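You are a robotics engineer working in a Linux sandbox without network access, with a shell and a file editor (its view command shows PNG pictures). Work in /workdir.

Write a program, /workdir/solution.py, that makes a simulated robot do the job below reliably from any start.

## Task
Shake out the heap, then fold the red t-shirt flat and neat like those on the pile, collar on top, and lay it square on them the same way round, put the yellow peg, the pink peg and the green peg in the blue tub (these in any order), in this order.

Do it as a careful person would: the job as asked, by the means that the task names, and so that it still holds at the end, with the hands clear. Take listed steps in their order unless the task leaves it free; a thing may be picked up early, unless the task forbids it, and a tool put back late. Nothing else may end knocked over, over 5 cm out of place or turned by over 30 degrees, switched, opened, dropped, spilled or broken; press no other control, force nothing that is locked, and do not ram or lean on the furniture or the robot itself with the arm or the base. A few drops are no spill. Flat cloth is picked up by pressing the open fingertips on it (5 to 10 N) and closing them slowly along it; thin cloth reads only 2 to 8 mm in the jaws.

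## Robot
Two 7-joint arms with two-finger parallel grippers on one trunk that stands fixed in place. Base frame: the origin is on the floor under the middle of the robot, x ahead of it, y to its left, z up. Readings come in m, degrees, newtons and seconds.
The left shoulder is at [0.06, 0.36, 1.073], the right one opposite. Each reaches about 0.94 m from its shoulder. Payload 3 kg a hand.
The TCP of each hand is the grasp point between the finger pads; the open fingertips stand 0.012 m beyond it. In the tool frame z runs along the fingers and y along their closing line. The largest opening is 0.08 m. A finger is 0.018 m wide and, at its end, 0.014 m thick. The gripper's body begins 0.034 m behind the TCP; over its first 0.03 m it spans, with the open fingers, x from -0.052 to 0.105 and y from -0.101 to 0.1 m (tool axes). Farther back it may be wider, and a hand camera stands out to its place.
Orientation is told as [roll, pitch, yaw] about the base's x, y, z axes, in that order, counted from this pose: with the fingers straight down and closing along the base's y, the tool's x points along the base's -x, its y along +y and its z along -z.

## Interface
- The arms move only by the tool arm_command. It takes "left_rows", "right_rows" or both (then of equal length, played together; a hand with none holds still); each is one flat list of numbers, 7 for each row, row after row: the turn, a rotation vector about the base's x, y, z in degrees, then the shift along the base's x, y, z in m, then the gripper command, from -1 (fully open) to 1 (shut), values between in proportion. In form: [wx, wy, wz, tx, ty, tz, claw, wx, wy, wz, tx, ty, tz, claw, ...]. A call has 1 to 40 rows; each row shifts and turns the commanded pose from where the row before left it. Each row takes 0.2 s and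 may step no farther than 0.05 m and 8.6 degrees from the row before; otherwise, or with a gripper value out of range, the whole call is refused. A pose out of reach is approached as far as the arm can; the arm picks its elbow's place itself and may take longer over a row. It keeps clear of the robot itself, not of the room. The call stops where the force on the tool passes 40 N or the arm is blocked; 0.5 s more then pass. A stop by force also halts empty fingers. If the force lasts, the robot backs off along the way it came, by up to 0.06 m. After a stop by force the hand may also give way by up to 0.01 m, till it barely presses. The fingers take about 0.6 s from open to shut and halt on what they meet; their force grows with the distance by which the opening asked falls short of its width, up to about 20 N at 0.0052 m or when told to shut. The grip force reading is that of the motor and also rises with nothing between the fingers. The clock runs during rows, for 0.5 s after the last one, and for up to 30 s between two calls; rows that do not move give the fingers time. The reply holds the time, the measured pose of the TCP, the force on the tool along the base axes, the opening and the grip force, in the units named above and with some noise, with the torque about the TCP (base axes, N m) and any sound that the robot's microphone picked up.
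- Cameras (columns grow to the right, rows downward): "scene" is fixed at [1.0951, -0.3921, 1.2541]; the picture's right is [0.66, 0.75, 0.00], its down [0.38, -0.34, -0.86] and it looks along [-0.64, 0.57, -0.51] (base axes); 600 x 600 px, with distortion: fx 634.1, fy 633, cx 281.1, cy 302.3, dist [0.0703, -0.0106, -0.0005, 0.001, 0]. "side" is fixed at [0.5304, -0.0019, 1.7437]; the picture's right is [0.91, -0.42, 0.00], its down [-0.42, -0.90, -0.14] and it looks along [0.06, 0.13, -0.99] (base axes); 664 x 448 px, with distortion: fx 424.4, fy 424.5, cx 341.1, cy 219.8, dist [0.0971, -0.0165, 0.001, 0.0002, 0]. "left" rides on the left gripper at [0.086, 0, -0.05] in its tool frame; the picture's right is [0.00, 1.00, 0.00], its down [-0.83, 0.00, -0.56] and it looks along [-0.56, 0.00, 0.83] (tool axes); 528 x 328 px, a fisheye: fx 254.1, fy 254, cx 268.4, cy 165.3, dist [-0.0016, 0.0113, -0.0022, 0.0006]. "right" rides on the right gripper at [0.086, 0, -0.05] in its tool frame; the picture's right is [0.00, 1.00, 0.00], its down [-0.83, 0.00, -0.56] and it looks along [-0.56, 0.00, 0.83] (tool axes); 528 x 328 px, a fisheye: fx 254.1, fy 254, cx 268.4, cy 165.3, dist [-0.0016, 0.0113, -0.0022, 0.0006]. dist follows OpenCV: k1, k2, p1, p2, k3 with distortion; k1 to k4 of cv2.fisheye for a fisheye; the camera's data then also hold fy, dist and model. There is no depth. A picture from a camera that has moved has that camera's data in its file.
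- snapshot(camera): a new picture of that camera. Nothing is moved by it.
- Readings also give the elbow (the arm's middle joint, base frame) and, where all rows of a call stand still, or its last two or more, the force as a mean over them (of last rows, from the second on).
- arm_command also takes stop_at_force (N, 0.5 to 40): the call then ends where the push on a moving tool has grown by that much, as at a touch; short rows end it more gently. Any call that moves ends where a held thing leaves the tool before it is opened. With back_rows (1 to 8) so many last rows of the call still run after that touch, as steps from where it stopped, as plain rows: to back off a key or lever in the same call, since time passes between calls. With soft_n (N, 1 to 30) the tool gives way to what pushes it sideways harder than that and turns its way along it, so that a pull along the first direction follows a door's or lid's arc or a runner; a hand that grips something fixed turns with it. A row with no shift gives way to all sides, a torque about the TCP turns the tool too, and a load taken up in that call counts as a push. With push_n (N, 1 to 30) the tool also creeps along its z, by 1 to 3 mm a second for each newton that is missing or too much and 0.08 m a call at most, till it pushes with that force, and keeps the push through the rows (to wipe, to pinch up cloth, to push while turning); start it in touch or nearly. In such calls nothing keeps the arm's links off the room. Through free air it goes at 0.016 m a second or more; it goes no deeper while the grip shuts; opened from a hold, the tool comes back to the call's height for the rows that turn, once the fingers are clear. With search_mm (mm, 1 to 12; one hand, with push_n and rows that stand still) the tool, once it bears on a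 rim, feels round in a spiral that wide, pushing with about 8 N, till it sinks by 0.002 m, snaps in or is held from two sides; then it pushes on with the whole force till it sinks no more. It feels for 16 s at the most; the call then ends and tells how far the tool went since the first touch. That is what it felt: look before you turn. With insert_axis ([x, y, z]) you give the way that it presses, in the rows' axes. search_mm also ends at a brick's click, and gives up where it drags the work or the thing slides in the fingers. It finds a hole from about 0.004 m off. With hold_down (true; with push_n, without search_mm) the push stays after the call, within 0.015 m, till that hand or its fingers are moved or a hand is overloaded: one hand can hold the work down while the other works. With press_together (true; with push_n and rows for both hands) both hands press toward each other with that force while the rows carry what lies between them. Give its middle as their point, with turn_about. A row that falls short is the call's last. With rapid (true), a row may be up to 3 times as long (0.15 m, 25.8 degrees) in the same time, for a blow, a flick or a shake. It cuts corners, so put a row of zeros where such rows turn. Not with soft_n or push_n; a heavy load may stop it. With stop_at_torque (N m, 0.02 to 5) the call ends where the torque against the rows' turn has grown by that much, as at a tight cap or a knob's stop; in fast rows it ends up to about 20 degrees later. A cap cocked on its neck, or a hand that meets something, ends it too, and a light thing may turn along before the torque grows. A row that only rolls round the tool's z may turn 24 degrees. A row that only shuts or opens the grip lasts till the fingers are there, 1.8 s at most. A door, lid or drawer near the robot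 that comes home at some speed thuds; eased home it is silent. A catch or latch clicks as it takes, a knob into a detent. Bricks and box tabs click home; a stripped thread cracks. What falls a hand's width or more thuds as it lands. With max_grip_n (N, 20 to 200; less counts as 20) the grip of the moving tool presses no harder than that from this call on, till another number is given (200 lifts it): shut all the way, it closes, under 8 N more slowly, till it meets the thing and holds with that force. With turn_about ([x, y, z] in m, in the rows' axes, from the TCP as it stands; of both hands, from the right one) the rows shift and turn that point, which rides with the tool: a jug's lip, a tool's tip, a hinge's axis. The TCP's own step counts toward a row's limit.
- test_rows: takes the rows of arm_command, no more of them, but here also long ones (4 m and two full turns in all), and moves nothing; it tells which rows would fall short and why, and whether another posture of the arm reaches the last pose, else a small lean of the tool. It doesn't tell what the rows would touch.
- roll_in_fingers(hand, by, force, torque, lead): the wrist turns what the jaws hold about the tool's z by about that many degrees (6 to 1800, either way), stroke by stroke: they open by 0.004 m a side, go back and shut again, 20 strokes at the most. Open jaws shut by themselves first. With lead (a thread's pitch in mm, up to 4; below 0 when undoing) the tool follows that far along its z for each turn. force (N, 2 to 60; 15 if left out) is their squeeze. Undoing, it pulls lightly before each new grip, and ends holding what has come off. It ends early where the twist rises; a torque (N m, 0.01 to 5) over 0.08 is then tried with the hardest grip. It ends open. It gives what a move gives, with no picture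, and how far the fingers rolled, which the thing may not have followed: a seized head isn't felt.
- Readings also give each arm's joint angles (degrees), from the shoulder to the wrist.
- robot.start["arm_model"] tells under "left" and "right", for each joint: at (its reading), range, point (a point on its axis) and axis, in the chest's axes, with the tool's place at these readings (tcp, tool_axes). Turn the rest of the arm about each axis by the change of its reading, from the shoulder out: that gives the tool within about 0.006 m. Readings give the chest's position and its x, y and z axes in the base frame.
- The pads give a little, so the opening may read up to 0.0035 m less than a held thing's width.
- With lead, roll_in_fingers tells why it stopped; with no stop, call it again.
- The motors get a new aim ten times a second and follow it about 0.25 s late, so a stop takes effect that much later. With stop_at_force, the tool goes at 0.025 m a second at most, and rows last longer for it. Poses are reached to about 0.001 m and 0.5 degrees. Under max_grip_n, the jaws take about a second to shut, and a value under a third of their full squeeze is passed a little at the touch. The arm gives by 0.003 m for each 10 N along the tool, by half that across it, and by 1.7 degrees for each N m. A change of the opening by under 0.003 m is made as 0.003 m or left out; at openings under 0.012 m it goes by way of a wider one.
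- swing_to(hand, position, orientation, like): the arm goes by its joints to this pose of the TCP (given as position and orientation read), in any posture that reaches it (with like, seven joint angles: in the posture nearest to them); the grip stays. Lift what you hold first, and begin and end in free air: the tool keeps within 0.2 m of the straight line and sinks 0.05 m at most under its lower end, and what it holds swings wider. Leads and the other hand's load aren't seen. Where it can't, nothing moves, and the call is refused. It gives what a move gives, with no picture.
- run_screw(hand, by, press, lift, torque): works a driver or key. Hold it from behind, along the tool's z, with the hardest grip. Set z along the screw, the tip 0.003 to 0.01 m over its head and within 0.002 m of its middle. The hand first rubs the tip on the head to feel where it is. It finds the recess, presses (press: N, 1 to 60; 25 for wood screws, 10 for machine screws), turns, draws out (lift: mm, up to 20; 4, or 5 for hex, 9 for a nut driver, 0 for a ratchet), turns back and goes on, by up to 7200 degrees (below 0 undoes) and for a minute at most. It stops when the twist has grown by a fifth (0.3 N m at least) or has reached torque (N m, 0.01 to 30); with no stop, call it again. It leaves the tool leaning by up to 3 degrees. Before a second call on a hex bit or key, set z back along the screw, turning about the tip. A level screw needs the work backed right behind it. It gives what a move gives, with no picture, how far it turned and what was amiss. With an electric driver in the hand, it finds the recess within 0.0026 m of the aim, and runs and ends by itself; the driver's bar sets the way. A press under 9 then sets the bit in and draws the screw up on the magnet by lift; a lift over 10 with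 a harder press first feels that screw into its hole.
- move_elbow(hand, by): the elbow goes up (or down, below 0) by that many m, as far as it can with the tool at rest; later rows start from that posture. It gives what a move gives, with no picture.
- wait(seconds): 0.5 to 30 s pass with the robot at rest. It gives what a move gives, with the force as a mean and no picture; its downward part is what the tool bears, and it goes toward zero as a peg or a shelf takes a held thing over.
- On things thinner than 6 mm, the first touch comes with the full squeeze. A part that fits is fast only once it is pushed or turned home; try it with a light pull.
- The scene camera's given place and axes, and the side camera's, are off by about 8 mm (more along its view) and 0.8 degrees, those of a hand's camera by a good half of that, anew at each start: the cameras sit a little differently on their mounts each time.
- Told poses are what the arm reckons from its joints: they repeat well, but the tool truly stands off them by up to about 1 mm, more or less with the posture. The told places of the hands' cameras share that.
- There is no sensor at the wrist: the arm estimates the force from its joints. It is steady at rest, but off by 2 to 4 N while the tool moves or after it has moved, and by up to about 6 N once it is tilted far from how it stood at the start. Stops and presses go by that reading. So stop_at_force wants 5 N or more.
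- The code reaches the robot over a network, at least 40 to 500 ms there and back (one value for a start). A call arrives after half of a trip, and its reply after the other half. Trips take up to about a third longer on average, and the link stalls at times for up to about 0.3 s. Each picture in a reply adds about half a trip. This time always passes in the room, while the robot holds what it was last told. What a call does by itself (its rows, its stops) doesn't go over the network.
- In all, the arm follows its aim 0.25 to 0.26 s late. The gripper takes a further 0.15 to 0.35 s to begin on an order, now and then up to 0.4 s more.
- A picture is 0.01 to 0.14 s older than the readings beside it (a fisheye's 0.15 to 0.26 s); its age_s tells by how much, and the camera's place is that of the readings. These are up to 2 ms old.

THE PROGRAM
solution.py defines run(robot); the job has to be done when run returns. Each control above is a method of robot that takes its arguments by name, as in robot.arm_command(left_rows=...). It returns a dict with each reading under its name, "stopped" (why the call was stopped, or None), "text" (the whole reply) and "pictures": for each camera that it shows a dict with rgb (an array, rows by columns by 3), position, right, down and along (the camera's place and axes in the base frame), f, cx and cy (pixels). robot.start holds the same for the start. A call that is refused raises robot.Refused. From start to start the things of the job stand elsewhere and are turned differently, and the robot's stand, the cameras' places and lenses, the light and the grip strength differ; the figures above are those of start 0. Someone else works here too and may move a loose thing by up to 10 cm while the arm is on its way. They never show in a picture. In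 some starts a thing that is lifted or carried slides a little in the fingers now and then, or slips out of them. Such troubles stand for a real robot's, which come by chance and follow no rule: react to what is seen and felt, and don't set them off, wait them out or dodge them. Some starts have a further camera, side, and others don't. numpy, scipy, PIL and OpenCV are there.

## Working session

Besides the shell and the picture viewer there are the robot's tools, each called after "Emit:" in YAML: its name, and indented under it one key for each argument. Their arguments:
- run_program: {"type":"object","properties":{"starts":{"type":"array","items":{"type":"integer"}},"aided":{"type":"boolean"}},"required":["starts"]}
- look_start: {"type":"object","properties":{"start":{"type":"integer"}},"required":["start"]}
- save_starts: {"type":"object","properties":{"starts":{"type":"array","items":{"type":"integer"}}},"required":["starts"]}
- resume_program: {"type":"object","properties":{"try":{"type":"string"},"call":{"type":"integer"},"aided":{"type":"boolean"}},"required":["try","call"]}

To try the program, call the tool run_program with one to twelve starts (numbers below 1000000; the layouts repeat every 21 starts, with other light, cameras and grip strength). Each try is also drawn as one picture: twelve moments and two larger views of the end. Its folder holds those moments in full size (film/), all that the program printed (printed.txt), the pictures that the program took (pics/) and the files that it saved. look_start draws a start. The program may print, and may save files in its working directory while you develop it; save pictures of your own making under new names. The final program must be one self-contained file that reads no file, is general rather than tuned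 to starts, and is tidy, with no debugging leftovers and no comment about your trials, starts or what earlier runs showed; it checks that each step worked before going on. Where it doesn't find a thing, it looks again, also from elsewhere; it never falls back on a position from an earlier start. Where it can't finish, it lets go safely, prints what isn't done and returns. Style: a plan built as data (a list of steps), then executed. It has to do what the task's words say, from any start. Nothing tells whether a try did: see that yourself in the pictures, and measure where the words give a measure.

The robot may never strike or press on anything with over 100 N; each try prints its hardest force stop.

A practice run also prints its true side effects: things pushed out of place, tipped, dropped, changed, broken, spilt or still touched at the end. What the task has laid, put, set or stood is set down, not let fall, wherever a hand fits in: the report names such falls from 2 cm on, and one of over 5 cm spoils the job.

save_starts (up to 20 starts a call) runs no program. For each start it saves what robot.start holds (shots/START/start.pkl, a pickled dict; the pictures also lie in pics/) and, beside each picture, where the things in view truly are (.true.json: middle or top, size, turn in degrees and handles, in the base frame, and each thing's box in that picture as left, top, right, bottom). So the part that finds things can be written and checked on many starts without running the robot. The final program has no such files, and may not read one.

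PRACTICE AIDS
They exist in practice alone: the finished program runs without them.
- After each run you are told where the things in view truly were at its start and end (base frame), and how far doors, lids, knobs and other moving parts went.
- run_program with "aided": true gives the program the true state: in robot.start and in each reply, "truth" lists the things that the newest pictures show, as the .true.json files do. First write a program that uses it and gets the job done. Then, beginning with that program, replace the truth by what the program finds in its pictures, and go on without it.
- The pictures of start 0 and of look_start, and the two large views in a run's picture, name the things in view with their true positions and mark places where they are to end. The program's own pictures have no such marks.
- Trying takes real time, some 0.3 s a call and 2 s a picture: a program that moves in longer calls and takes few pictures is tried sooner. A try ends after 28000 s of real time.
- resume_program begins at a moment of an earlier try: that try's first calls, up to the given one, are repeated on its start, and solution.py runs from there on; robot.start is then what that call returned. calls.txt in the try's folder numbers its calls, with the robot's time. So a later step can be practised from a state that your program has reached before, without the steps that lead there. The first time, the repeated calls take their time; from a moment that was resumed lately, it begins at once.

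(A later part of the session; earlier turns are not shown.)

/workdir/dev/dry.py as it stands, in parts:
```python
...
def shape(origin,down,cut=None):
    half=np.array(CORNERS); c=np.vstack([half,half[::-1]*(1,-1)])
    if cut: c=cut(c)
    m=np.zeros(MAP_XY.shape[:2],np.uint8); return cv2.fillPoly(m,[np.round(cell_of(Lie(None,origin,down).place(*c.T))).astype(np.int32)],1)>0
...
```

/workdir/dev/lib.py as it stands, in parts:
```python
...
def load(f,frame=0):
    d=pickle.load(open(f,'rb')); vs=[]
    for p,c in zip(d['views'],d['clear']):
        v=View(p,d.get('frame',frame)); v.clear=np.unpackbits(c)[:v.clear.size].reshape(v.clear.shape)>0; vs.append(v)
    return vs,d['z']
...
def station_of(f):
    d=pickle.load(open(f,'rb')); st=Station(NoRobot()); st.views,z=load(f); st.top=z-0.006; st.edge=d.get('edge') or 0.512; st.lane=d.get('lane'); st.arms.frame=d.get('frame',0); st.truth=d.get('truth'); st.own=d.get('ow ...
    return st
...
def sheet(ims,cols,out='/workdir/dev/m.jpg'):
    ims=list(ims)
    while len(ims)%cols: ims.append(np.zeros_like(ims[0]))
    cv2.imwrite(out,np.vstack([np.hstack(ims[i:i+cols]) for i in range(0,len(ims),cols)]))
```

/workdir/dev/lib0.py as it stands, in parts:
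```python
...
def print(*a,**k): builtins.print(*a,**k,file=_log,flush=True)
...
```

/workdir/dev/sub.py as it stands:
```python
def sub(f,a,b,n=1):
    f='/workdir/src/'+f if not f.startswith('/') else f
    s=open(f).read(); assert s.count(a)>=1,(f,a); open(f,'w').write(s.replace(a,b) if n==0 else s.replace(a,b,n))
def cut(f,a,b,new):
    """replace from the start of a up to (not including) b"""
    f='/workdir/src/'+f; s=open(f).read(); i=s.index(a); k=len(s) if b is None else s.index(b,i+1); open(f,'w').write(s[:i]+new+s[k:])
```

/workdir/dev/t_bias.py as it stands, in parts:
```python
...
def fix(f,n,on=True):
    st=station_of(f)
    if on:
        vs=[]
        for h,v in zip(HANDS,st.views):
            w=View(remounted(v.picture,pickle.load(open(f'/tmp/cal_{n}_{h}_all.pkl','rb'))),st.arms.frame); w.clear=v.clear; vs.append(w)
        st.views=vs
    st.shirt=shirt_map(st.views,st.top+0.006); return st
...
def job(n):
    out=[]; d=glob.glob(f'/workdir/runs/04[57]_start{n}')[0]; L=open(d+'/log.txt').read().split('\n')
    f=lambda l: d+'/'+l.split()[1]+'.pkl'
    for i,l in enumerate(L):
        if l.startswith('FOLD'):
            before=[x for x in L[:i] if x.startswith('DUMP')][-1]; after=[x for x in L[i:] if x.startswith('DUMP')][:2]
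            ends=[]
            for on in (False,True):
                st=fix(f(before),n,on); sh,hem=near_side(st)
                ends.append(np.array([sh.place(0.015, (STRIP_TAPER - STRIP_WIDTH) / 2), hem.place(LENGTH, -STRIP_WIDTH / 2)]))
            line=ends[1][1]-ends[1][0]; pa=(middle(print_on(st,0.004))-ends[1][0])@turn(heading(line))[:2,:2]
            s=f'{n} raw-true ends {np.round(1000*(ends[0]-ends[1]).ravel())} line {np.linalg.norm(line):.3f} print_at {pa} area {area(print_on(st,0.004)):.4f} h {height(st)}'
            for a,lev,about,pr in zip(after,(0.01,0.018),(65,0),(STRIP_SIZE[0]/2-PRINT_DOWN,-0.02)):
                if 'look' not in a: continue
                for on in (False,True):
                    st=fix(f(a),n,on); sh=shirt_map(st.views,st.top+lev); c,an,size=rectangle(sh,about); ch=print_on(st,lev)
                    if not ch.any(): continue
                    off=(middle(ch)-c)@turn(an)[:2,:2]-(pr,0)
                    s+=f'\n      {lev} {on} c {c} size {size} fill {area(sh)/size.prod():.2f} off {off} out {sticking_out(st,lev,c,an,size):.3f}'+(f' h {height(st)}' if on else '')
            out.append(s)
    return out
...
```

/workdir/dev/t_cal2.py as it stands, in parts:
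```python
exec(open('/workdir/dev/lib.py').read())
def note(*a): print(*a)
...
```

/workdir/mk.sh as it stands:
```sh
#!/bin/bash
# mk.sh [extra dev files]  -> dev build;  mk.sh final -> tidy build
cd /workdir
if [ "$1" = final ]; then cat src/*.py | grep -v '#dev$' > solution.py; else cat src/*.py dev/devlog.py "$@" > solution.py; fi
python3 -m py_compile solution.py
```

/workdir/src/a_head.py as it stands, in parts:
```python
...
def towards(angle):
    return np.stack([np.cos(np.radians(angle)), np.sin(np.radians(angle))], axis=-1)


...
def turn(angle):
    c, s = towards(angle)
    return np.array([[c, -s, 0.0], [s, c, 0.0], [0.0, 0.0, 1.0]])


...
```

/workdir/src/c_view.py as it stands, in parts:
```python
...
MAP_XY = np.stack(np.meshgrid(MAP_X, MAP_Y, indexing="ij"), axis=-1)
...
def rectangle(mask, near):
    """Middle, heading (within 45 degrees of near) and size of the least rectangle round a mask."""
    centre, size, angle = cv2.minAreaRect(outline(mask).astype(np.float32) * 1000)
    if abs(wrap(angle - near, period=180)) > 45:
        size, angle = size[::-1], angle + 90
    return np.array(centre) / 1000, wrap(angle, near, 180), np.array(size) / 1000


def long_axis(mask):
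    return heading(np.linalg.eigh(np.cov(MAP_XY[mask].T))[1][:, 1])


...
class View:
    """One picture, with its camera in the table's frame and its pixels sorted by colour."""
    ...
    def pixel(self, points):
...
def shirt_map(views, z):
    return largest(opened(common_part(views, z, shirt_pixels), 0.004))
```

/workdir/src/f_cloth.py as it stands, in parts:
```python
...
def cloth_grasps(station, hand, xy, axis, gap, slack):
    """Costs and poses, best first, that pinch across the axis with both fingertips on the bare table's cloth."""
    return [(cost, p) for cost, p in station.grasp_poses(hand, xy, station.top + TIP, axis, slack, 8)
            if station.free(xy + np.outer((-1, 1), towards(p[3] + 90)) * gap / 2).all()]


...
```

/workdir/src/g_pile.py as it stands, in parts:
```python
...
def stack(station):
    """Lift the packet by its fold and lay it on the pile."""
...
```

View /workdir/dev/m.jpg

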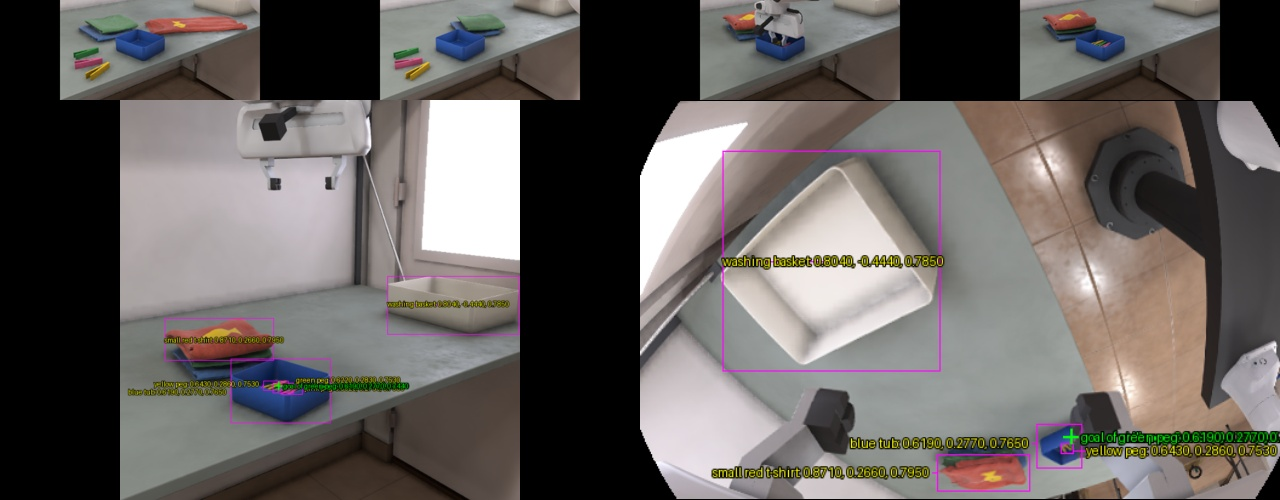

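```bash
cd /workdir && cat > dev/t_shear.py <<'E'
exec(open('/workdir/dev/lib.py').read())
import sys
ims=[]
for n in sys.argv[1:]:
    d=glob.glob(f'/workdir/runs/04[57]_start{n}')[0]; L=open(d+'/log.txt').read().split('\n'); row=[]
    for i,l in enumerate(L):
        if l.startswith('PILE'):
            f=d+'/'+[x for x in L[:i] if x.startswith('DUMP')][-1].split()[1]+'.pkl'
            at=np.array(l.split('[')[1].split(']')[0].split(),float); st=station_of(f); v=st.views[0]
            g=np.stack(np.meshgrid((110-np.arange(220))*0.0015+at[0],(110-np.arange(220))*0.0015+at[1],indexing='ij'),-1)
            uv=v.pixel(np.dstack([g,np.full((220,220),st.top+0.02)])).astype(np.float32)
            im=cv2.remap(v.picture['rgb'],uv,None,cv2.INTER_CUBIC)[...,::-1].copy(); cv2.putText(im,f'{n} {f.split("/")[-1][:3]}',(2,12),0,0.45,(0,255,255),1); row.append(im)
    row=row[:3]+row[-1:]
    ims+=row+[np.zeros_like(row[0])]*(4-len(row))
sheet(ims,8)
E
python3 dev/t_shear.py 67 46 64 65 66 68 69 70 71 73 && echo ok
```

```text
ok
```

View /workdir/dev/m.jpg

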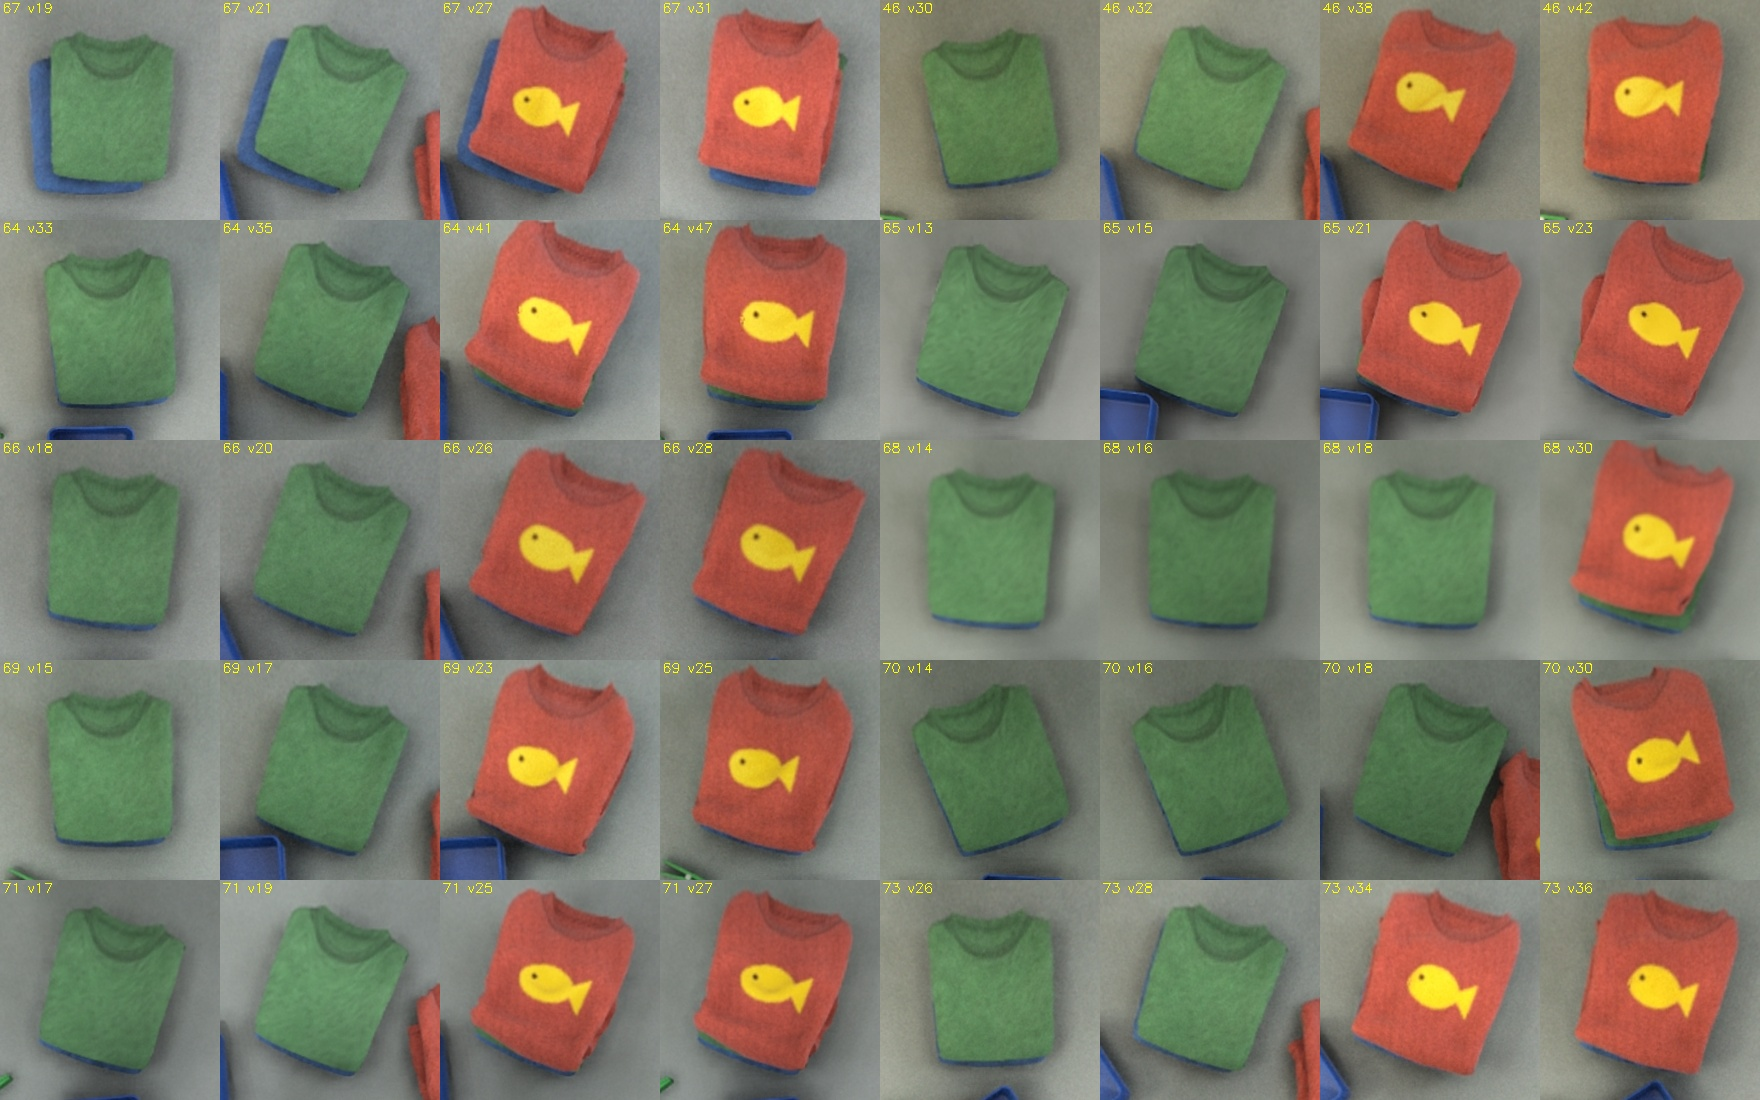

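```bash
cd /workdir && cat > dev/t_pk.py <<'E'
exec(open('/workdir/dev/lib.py').read())
import sys
def crop(v,at,z,K=0.00125,N=220,ang=0):
    g=np.stack(np.meshgrid((N/2-np.arange(N))*K,(N/2-np.arange(N))*K,indexing='ij'),-1)@turn(ang)[:2,:2].T+at
    uv=v.pixel(np.dstack([g,np.full((N,N),z)])).astype(np.float32)
    im=cv2.remap(v.picture['rgb'],uv,None,cv2.INTER_CUBIC)[...,::-1].astype(np.float32)
    return np.clip(im+2.0*(cv2.GaussianBlur(im,(0,0),1.2)-cv2.GaussianBlur(im,(0,0),7)),0,255).astype(np.uint8).copy()
ims=[]
for d in sorted(glob.glob(f'/workdir/runs/{sys.argv[1]}_start*')):
    L=open(d+'/log.txt').read().split('\n')
    for i,l in enumerate(L):
        if l.startswith('STEP bring'):
            f=d+'/'+[x for x in L[:i] if x.startswith('DUMP')][-1].split()[1]+'.pkl'; st=station_of(f)
            if len(st.views)<2: continue
            c,a,s=rectangle(shirt_map(st.views,st.top+0.018),0)
            for v in st.views:
                im=crop(v,c,st.top+0.018); cv2.putText(im,f'{d.split("start")[1]} {f.split("/")[-1][:3]}',(2,12),0,0.45,(0,255,255),1); ims.append(im)
if len(sys.argv)>2:
    for f in sorted(glob.glob('/workdir/runs/047_start67/v*.pkl'))[1:18]:
        st=station_of(f); v=st.views[0]
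        im=crop(v,np.array([0.87,0.265]),st.top+0.04,0.0016); cv2.putText(im,f.split("/")[-1][:8],(2,12),0,0.45,(0,255,255),1); ims.append(im)
sheet(ims,8)
E
python3 dev/t_pk.py '04[57]' 1 && echo ok
```

```text
ok
```

View /workdir/dev/m.jpg

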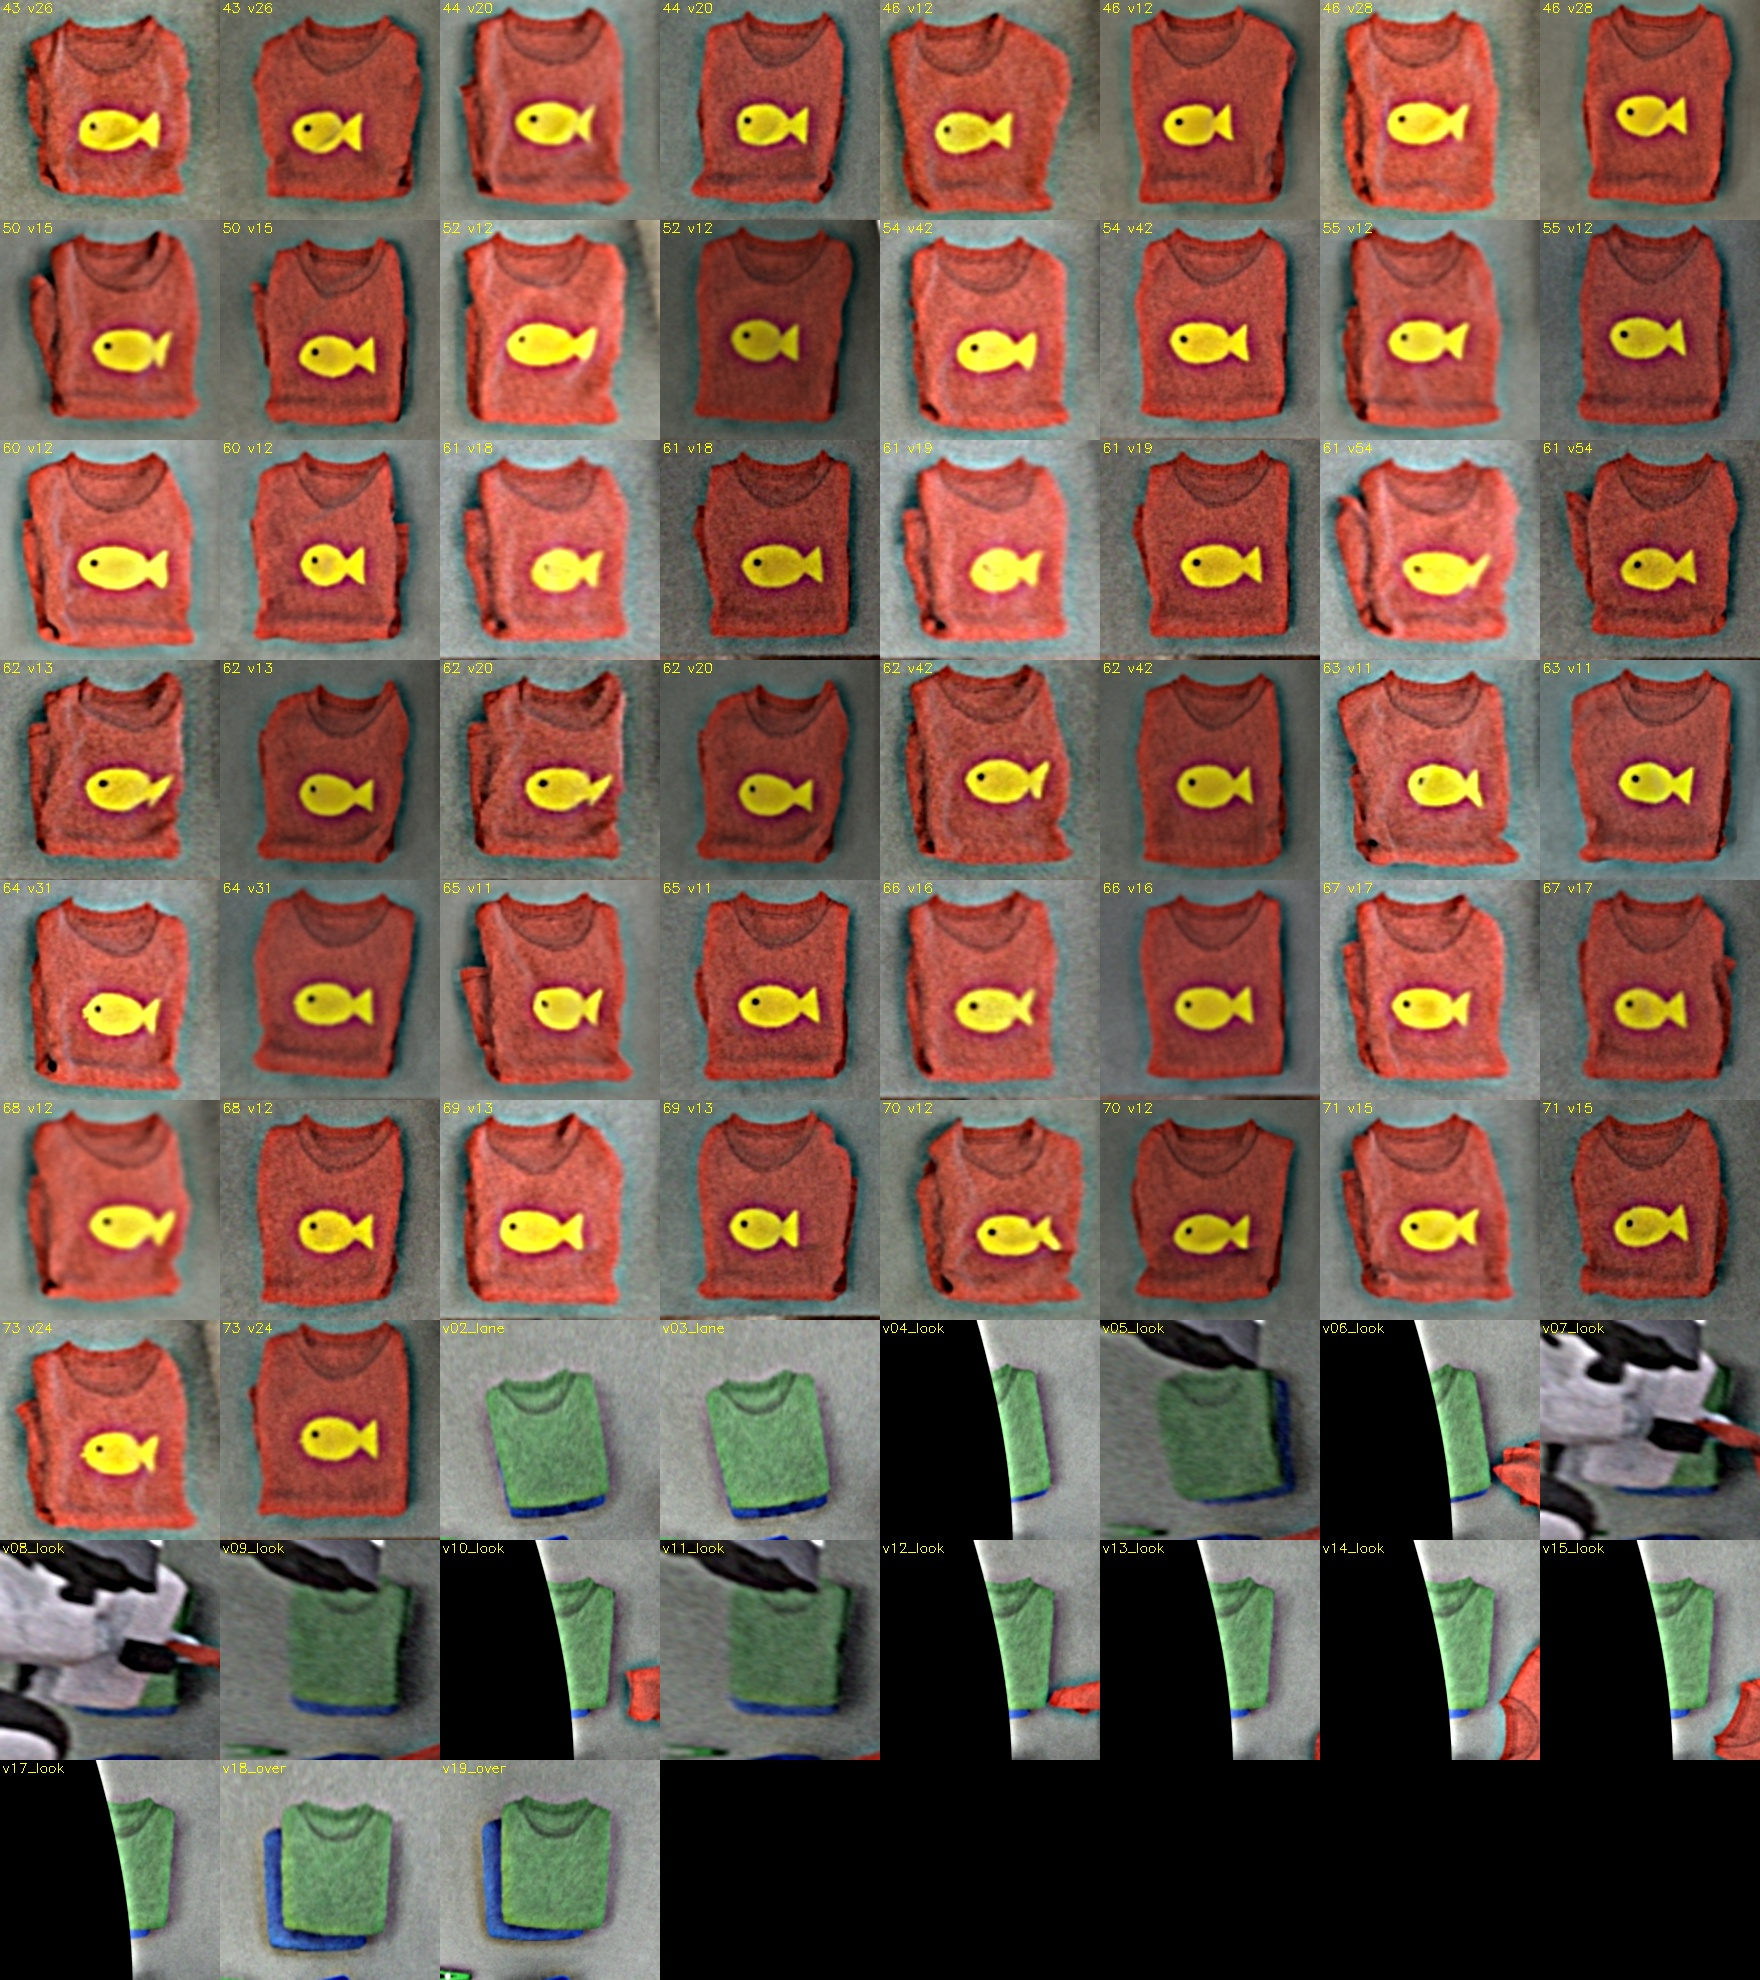

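```bash
cd /workdir && sed -n '/DUMP v06/,/DUMP v09/p' runs/047_start67/log.txt | grep -v PART | sed -E 's/E\[[^]]*\] J\[[^]]*\]//g; s/ +/ /g' | cut -c1-200; cat > dev/t_hd.py <<'E'
exec(open('/workdir/dev/t_bias.py').read().split('def job')[0])
for n in [73,70,66,63,69,46,52]:
    d=glob.glob(f'/workdir/runs/04[57]_start{n}')[0]; L=open(d+'/log.txt').read().split('\n')
    for i,l in enumerate(L):
        if l.startswith('PACKET PLACE'):
            f=d+'/'+[x for x in L[:i] if x.startswith('DUMP')][-1].split()[1]+'.pkl'; o=[]
            for on in (False,True):
                st=fix(f,n,on); sh=shirt_map(st.views,st.top+0.01); c,a,s=rectangle(sh,65)
                own=(MAP_XY[sh]-c)@turn(a)[:2,:2]
                mids=[own[np.abs(own[:,0]-k)<0.015,1] for k in (0.15,0.08,-0.016,-0.1,-0.18)]
                o.append((c,a,long_axis(sh)%180,[round(1000*m.mean()) for m in mids],[round(1000*np.ptp(m)) for m in mids]))
            print(n,'raw-true heading %.1f'%(o[0][1]-o[1][1]),'centre across %.0f'%(1000*(o[0][0]-o[1][0])@towards(155)),'| true rect %.1f pca %.1f'%o[1][1:3],o[1][3],o[1][4])
E
python3 dev/t_hd.py
```

```text
DUMP v06_look call 43 area 0.0679
END left 0.02196326972663437
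TAKE left [ 0.821 0.138 0.752 -123.539 13.26 20.004] -93.53879380263314
 #44 t=122.0 w=721 L[0.821 0.138 0.765][ 0 24 -124]F[-2.3 1. 3.2] 49.9mm 0.1N 
 #45 t=123.7 w=733 {'stop_at_force': 6} L[0.821 0.138 0.763][ 0 24 -124]F[-0.8 1.1 2.7] 49.9mm 0.1N stopped in row 4 (left hand): the force on the tool changed by as much as was asked; the commanded p
 #46 t=127.3 w=763 {'push_n': 7.0} L[0.824 0.141 0.757][ 0 24 -123]F[-2. 2.1 7.7] 3.9mm 37.0N 
 #47 t=128.9 w=776 L[0.823 0.142 0.796][ 2 0 -120]F[-0.1 -0.6 -0.7] 3.9mm 37.0N 
 #48 t=130.4 w=789 R[ 0.854 -0.273 0.82 ][-3 0 98]F[ 0.8 -0.5 0.3] 40.0mm 0.0N 
 #49 t=132.1 w=802 R[ 0.854 -0.273 0.92 ][-3 0 98]F[0.5 0.3 2.1] 40.0mm 0.1N 
TAKE right [ 0.634 -0.092 0.752 24.641 0. 0. ] 24.640895852954927
 #50 t=136.0 w=831 R[ 0.634 -0.093 0.764][ 0 0 25]F[-0.6 1. 1.5] 50.1mm 0.1N 
 #51 t=138.1 w=846 {'stop_at_force': 6} R[ 0.634 -0.091 0.755][ 0 0 25]F[ 0.4 -0.6 2.6] 50.1mm 0.0N stopped in row 5 (right hand): the force on the tool changed by as much as was asked; the commanded 
 #52 t=144.7 w=896 {'push_n': 7.0} R[ 0.635 -0.091 0.755][ 0 0 25]F[ 1.1 -0.5 7.4] 4.3mm 10.9N 
 #53 t=148.2 w=924 L[0.637 0.06 1.2 ][ 13 0 -120]F[ 0.2 0.7 -0.5] 3.9mm 36.7N R[ 0.636 -0.223 1.197][-12 -3 90]F[0.1 0. 0.4] 4.2mm 9.6N 
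 #54 t=153.6 w=961 {'stop_at_force': 5} L[0.638 0.165 1.2 ][ 13 0 -120]F[ 0.2 -3. 0.4] 3.9mm 37.2N R[ 0.636 -0.327 1.197][-12 -3 90]F[-0.2 2. 0.4] 4.2mm 9.9N stopped in row 23 (right hand): the force 
 #55 t=154.6 w=968 L[0.636 0.15 1.2 ][ 13 2 -120]F[1.6 0.5 0.1] 3.9mm 36.7N R[ 0.637 -0.313 1.201][-13 -1 90]F[0.2 0.8 0.1] 4.2mm 9.8N 
 #56 t=156.6 w=982 {'rapid': True} L[0.637 0.15 1.2 ][ 13 2 -120]F[ 1.4 -2.1 0.2] 3.9mm 36.9N R[ 0.637 -0.313 1.201][-13 -1 90]F[0.3 1.5 1.8] 4.2mm 10.7N 
HANG 0.46230000000000004 None
 #57 t=161.8 w=1017 L[0.854 0.121 0.82 ][ 12 4 -128]F[ 2.1 0.3 -0.6] 3.9mm 37.0N R[ 0.799 -0.277 0.82 ][ 0 0 82]F[-0.4 0.8 1.3] 4.2mm 10.3N 
 #58 t=163.2 w=1029 R[ 0.799 -0.277 0.821][ 0 0 82]F[-0.6 0.9 1.6] 40.2mm 0.0N 
 #59 t=164.8 w=1041 R[ 0.799 -0.278 0.92 ][ 0 0 82]F[0.4 0.7 0.8] 40.2mm 0.0N 
 #60 t=167.1 w=1058 R[ 0.677 -0.281 1.171][ 0 0 90]F[-0.5 -0.1 0.6] 80.0mm 0.1N 
DUMP v07_look call 61 area 0.0874
TAKE right [ 0.571 -0.143 0.752 37.572 0. 0. ] 37.57216046610959
 #62 t=171.5 w=1087 R[ 0.571 -0.143 0.764][ 0 0 38]F[-0.1 0.8 2.2] 49.9mm 0.0N 
 #63 t=173.3 w=1099 {'stop_at_force': 6} R[ 0.571 -0.143 0.755][ 0 0 38]F[-1.6 2.2 6.9] 49.9mm 0.0N 
 #64 t=179.9 w=1147 {'push_n': 7.0} R[ 0.572 -0.143 0.755][ 0 0 38]F[ 0.4 -0.4 6.6] 4.6mm 11.7N 
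 #65 t=183.4 w=1181 L[0.637 0.105 1.201][ 13 1 -120]F[0.5 0. 0.4] 3.9mm 36.6N R[ 0.636 -0.267 1.197][-13 -2 90]F[0.9 0.8 0. ] 4.5mm 11.6N 
 #66 t=186.8 w=1205 {'stop_at_force': 5} L[0.637 0.156 1.2 ][ 13 1 -120]F[ 0.4 -2.3 0.2] 3.9mm 36.7N R[ 0.636 -0.319 1.197][-13 -2 90]F[ 0.4 1.8 -0.1] 4.5mm 12.1N stopped in row 13 (right hand): the f
 #67 t=187.8 w=1212 L[0.637 0.142 1.2 ][ 13 2 -120]F[-0.2 -1.3 0.5] 3.9mm 36.8N R[ 0.637 -0.304 1.201][-13 -1 90]F[ 0.2 -0.3 1.5] 4.5mm 11.4N 
 #68 t=189.8 w=1229 {'rapid': True} L[0.637 0.142 1.201][ 13 2 -120]F[-0.4 -0.4 0. ] 3.9mm 37.3N R[ 0.637 -0.304 1.201][-13 -1 90]F[1.2 0.1 1.8] 4.5mm 12.1N 
HANG 0.44489999999999996 None
 #69 t=195.2 w=1274 L[0.854 0.109 0.821][ 12 4 -128]F[ 2.1 0.5 -0.8] 3.9mm 37.2N R[ 0.8 -0.272 0.82 ][ 0 0 82]F[-0.8 1.1 -0.4] 4.5mm 12.1N 
 #70 t=196.8 w=1289 R[ 0.8 -0.272 0.82 ][ 0 0 82]F[-0.5 1. -0.4] 39.4mm 0.1N 
 #71 t=198.5 w=1302 R[ 0.8 -0.273 0.919][ 0 0 82]F[1.2 1. 0.3] 39.4mm 0.1N 
 #72 t=200.7 w=1320 R[ 0.677 -0.28 1.171][ 0 0 90]F[ 1. -0.1 0. ] 79.5mm 0.0N 
DUMP v08_look call 73 area 0.0935
 #74 t=203.2 w=1345 L[0.854 0.11 0.82 ][ 12 4 -128]F[-0.2 0.1 -0.3] 39.9mm 0.1N 
 #75 t=205.0 w=1349 L[0.854 0.11 0.92 ][ 12 4 -128]F[-1. 0.3 1.7] 39.9mm 0.2N 
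 #76 t=207.0 w=1351 R[ 0.547 -0.441 1.121][ 0 0 60]F[-0.4 -0.3 1.2] 79.5mm 0.0N 
TAKE left [ 0.594 -0.079 0.752 -2.985 0. 0. ] -2.9851299910045435
 #77 t=212.4 w=1359 L[ 0.593 -0.08 0.764][ 0 0 -3]F[ 0.2 -0.3 2.9] 59.8mm 0.1N 
 #78 t=214.7 w=1371 {'stop_at_force': 6} L[ 0.594 -0.079 0.757][ 0 0 -3]F[0.5 2.2 1.9] 59.8mm 0.0N stopped in row 6 (left hand): the force on the tool changed by as much as was asked; the commanded po
 #79 t=218.7 w=1395 {'push_n': 7.0} L[ 0.594 -0.08 0.756][ 0 0 -3]F[1.3 0. 6.7] 5.1mm 32.2N 
 #80 t=223.7 w=1430 L[ 0.656 -0.179 1.357][ 38 -29 -100]F[ 1.6 -1.5 -1.5] 5.0mm 31.3N R[ 0.547 -0.441 1.121][ 0 0 60]F[-0.4 0.5 0.3] 79.5mm 0.2N 
 #81 t=227.0 w=1452 {'rapid': True} L[ 0.657 -0.179 1.357][ 38 -29 -100]F[ 2.5 -0.2 0.4] 5.0mm 31.5N 
 #82 t=231.2 w=1482 L[0.625 0.189 0.901][ 0 0 -90]F[0.4 1.1 1.7] 5.0mm 31.1N 
 #83 t=233.2 w=1495 R[ 0.676 -0.28 1.17 ][ 0 0 90]F[-0.1 -0.2 1.2] 79.5mm 0.1N 
DUMP v09_look call 84 area 0.0677
73 raw-true heading 0.1 centre across 4 | true rect 64.1 pca 64.4 [3, 0, -2, -1, 1] [174, 175, 175, 174, 174]
70 raw-true heading 0.1 centre across -4 | true rect 64.4 pca 65.5 [6, 3, -1, -2, 0] [158, 160, 165, 174, 178]
66 raw-true heading -0.5 centre across 0 | true rect 64.7 pca 64.3 [0, -2, -4, -2, 1] [153, 155, 159, 160, 167]
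63 raw-true heading 0.5 centre across 2 | true rect 61.7 pca 63.0 [7, 4, 1, 0, 0] [162, 170, 174, 178, 181]
69 raw-true heading 0.0 centre across 1 | true rect 62.4 pca 62.9 [2, -1, -1, 0, -1] [166, 170, 173, 175, 174]
46 raw-true heading -0.3 centre across -3 | true rect 64.1 pca 65.1 [8, 2, -2, 0, 1] [161, 171, 172, 171, 175]
46 raw-true heading -0.3 centre across -4 | true rect 65.8 pca 64.0 [-9, -7, -6, 0, 0] [153, 155, 162, 166, 173]
52 raw-true heading 0.0 centre across 4 | true rect 63.4 pca 63.5 [0, 1, -1, 0, -1] [159, 160, 170, 172, 171]
```

```bash
cd /workdir && python3 - <<'E'
exec(open('dev/sub.py').read())
sub('f_cloth.py','towards(p[3] + 90)) * gap / 2).all()]','towards(p[3] + 90)) * (gap / 2 + 0.004)).all()]')
E
head -c 900 runs/047_start72/calls.txt; echo; grep -v '^  #' runs/047_start72/log.txt | head; ls runs/047_start72/pics | head -5; ls shots | tr '\n' ' '; python3 - <<'E'
import json,glob
for n in (9,16):
    seen={}
    for f in glob.glob(f'/workdir/shots/{n}/pics/*.true.json'):
        t=json.load(open(f))
        for k in (t if isinstance(t,list) else t.get('things',t)):
            if isinstance(k,dict): seen[k.get('name')]={a:b for a,b in k.items() if a in('middle','turn','size','turn_deg','top')}
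    print(n); [print('  ',a,b) for a,b in seen.items()]
E
```

```text
1 2.4 s arm_command
2 2.4 s snapshot
3 2.5 s snapshot
4 3.2 s snapshot

STEP find the table and the heap 0.0
DUMP v01_first call 3 
TABLE -45.0 0.5170000000000002 0.0027573641056792783
SETBACK find the table and the heap the table stands too far from the left arm to fold with both hands
000_left.json
000_left.png
000_right.json
000_right.png
000_scene.json
0 1 10 11 12 13 14 15 16 17 18 19 2 20 21 22 23 24 25 26 27 28 29 3 30 31 32 33 34 35 36 37 38 39 4 5 6 7 8 9 9
   small red t-shirt {}
   yellow peg {'size': [0.084, 0.023, 0.018]}
   peg tub {'top': [0.666, -0.24, 0.744], 'size': [0.114, 0.134]}
   pink peg {'size': [0.084, 0.023, 0.018]}
   green peg {'size': [0.084, 0.023, 0.018]}
16
   small red t-shirt {}
   yellow peg {'size': [0.084, 0.023, 0.018]}
   peg tub {'top': [0.661, -0.197, 0.744], 'size': [0.114, 0.134]}
   pink peg {'size': [0.084, 0.023, 0.018]}
   green peg {'size': [0.084, 0.023, 0.018]}
   blue tub {'size': [0.12, 0.14, 0.05]}
```

```bash
cd /workdir && cat > dev/t_rot.py <<'E'
exec(open('/workdir/dev/lib.py').read())
import json
ims=[]
for n in (9,16,30,37):
    s=pickle.load(open(f'/workdir/shots/{n}/start.pkl','rb'))
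    print(n,list(s['pictures']))
    k='side' if 'side' in s['pictures'] else None
    vs=[View(p,0.0) for c,p in s['pictures'].items() if c=='side' or k is None]
    g=np.stack(np.meshgrid(1.2-np.arange(480)*0.0028,0.5-np.arange(500)*0.0028,indexing='ij'),-1)
    v=vs[0]; uv=v.pixel(np.dstack([g,np.full(g.shape[:2],0.75)])).astype(np.float32)
    im=cv2.remap(v.picture['rgb'],uv,None,cv2.INTER_LINEAR)[...,::-1].copy()
    px=lambda x,y:(int((0.5-y)/0.0028),int((1.2-x)/0.0028))
    for y,c in ((0.36,(255,255,255)),(-0.36,(0,0,0))):
        cv2.circle(im,px(0.06,y),4,c,-1)
        for r in (0.8,0.85): cv2.circle(im,px(0.06,y),int(r/0.0028),c,1)
    ims.append(im)
sheet(ims,4)
E
python3 dev/t_rot.py && echo ok
```

```text
9 ['scene', 'right', 'left', 'side']
16 ['scene', 'right', 'left', 'side']
30 ['scene', 'right', 'left', 'side']
37 ['scene', 'right', 'left', 'side']
ok
```

View /workdir/dev/m.jpg

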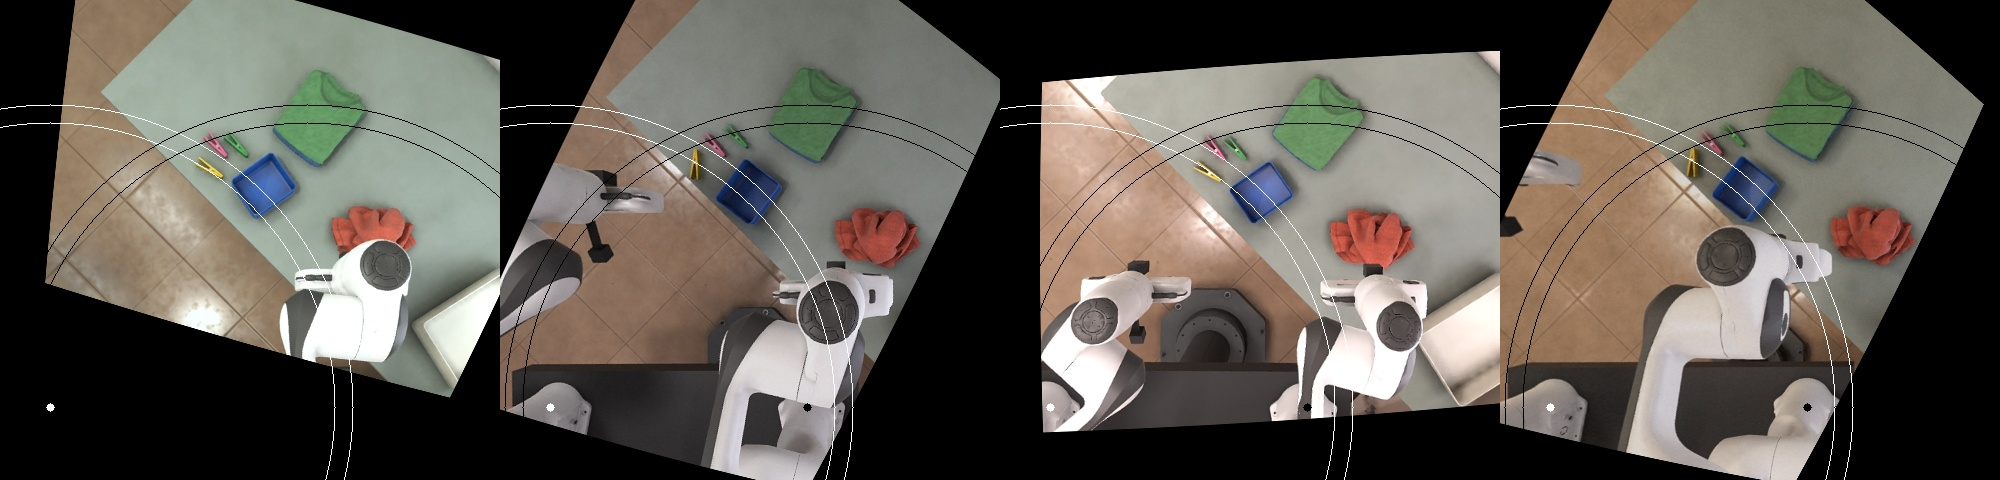

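```bash
cd /workdir && grep '^  #' runs/048_start63/log.txt | sed -E 's/E\[[^]]*\]//g; s/F\[[^]]*\]//g; s/ +/ /g' | cut -c1-230 | head -12; echo 'PLAN=PLAN[:1]' > dev/only1.py; ./mk.sh dev/only1.py; (timeout 250 python3 dev/dry.py 0 15 6 2>&1 | tail -30 | cut -c1-200)
```

```text
 #1 t=2.5 w=2 L[0.42 0.22 1.2 ][0 0 0] 80.0mm 0.0N J[ 0 -33 16 130 9 82 13] R[ 0.42 -0.22 1.2 ][0 0 0] 80.0mm 0.1N J[ 22 -31 -1 130 0 81 22] 
 #4 t=7.1 w=8 L[0.594 0.322 1.17 ][ 0 0 20] 80.0mm 0.1N J[ -9 -5 12 110 1 75 23] R[ 0.594 -0.537 1.17 ][ 0 0 -20] 80.0mm 0.1N J[ 6 0 -24 104 0 76 2] 
 #7 t=10.1 w=13 L[0.597 0.277 1.17 ][ 0 0 -10] 80.0mm 0.0N J[ -6 -4 14 108 1 75 -2] R[ 0.598 -0.493 1.17 ][ 0 0 10] 80.0mm 0.0N J[ 8 -2 -21 106 -1 76 -23] 
 #10 t=14.0 w=17 L[0.591 0.249 1.177][ 28 0 -45] 80.0mm 0.1N J[ -2 -12 19 120 -24 59 -17] R[ 0.59 -0.463 1.176][-28 0 45] 80.0mm 0.1N J[ 12 -16 -18 127 -30 50 -35] 
 #13 t=17.7 w=21 L[0.558 0.214 1.176][-28 0 -45] 80.0mm 0.0N J[ -2 2 10 100 21 95 -39] R[ 0.557 -0.43 1.176][28 0 45] 80.0mm 0.0N J[ 13 5 -28 95 16 104 -61] 
 #16 t=20.7 w=25 L[0.573 0.232 1.17 ][ 0 0 -45] 80.0mm 0.2N J[ 0 -6 13 111 2 75 -32] R[ 0.574 -0.446 1.17 ][ 0 0 45] 80.0mm 0.0N J[ 16 -8 -24 112 -3 75 -52] 
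 #19 t=23.9 w=29 L[0.529 0.208 1.169][ 0 0 -80] 80.0mm 0.1N J[ 4 -13 12 118 3 75 -64] R[ 0.528 -0.423 1.17 ][ 0 0 80] 80.0mm 0.1N J[ 19 -18 -23 121 -7 75 -82] 
 #22 t=27.2 w=32 L[0.483 0.212 1.17 ][ 0 0 -110] 80.0mm 0.2N J[ 6 -21 11 126 4 75 -94] R[ 0.484 -0.427 1.17 ][ 0 0 110] 80.0mm 0.0N J[ 23 -27 -27 128 -12 76 -108] 
 #25 t=31.2 w=36 L[0.673 0.092 1.17 ][ 0 0 -90] 80.0mm 0.0N J[ 11 22 16 75 -6 84 -63] R[ 0.673 -0.308 1.17 ][ 0 0 90] 80.0mm 0.0N J[ 26 10 -24 92 5 79 -88] 
 #28 t=34.5 w=39 R[ 0.542 -0.467 1.12 ][ 0 0 60] 80.0mm 0.0N J[ 19 -13 -29 124 -7 68 -67] 
 #29 t=38.0 w=41 L[0.508 0.292 1.161][0 0 0] 80.0mm 0.1N J[ 0 -20 7 126 2 73 6] 
 #31 t=42.0 w=44 L[0.632 0.392 1.069][ 0 0 -90] 80.0mm 0.0N J[ 0 4 -4 113 0 62 -93] 
0 lane [-0.366  0.096] edge 0.521 top 0.741 frame -0.8
    no end right left
15 lane [-0.176  0.232] edge 0.515 top 0.740 frame 0.0
6 lane [-0.366  0.138] edge 0.515 top 0.741 frame 0.8
```

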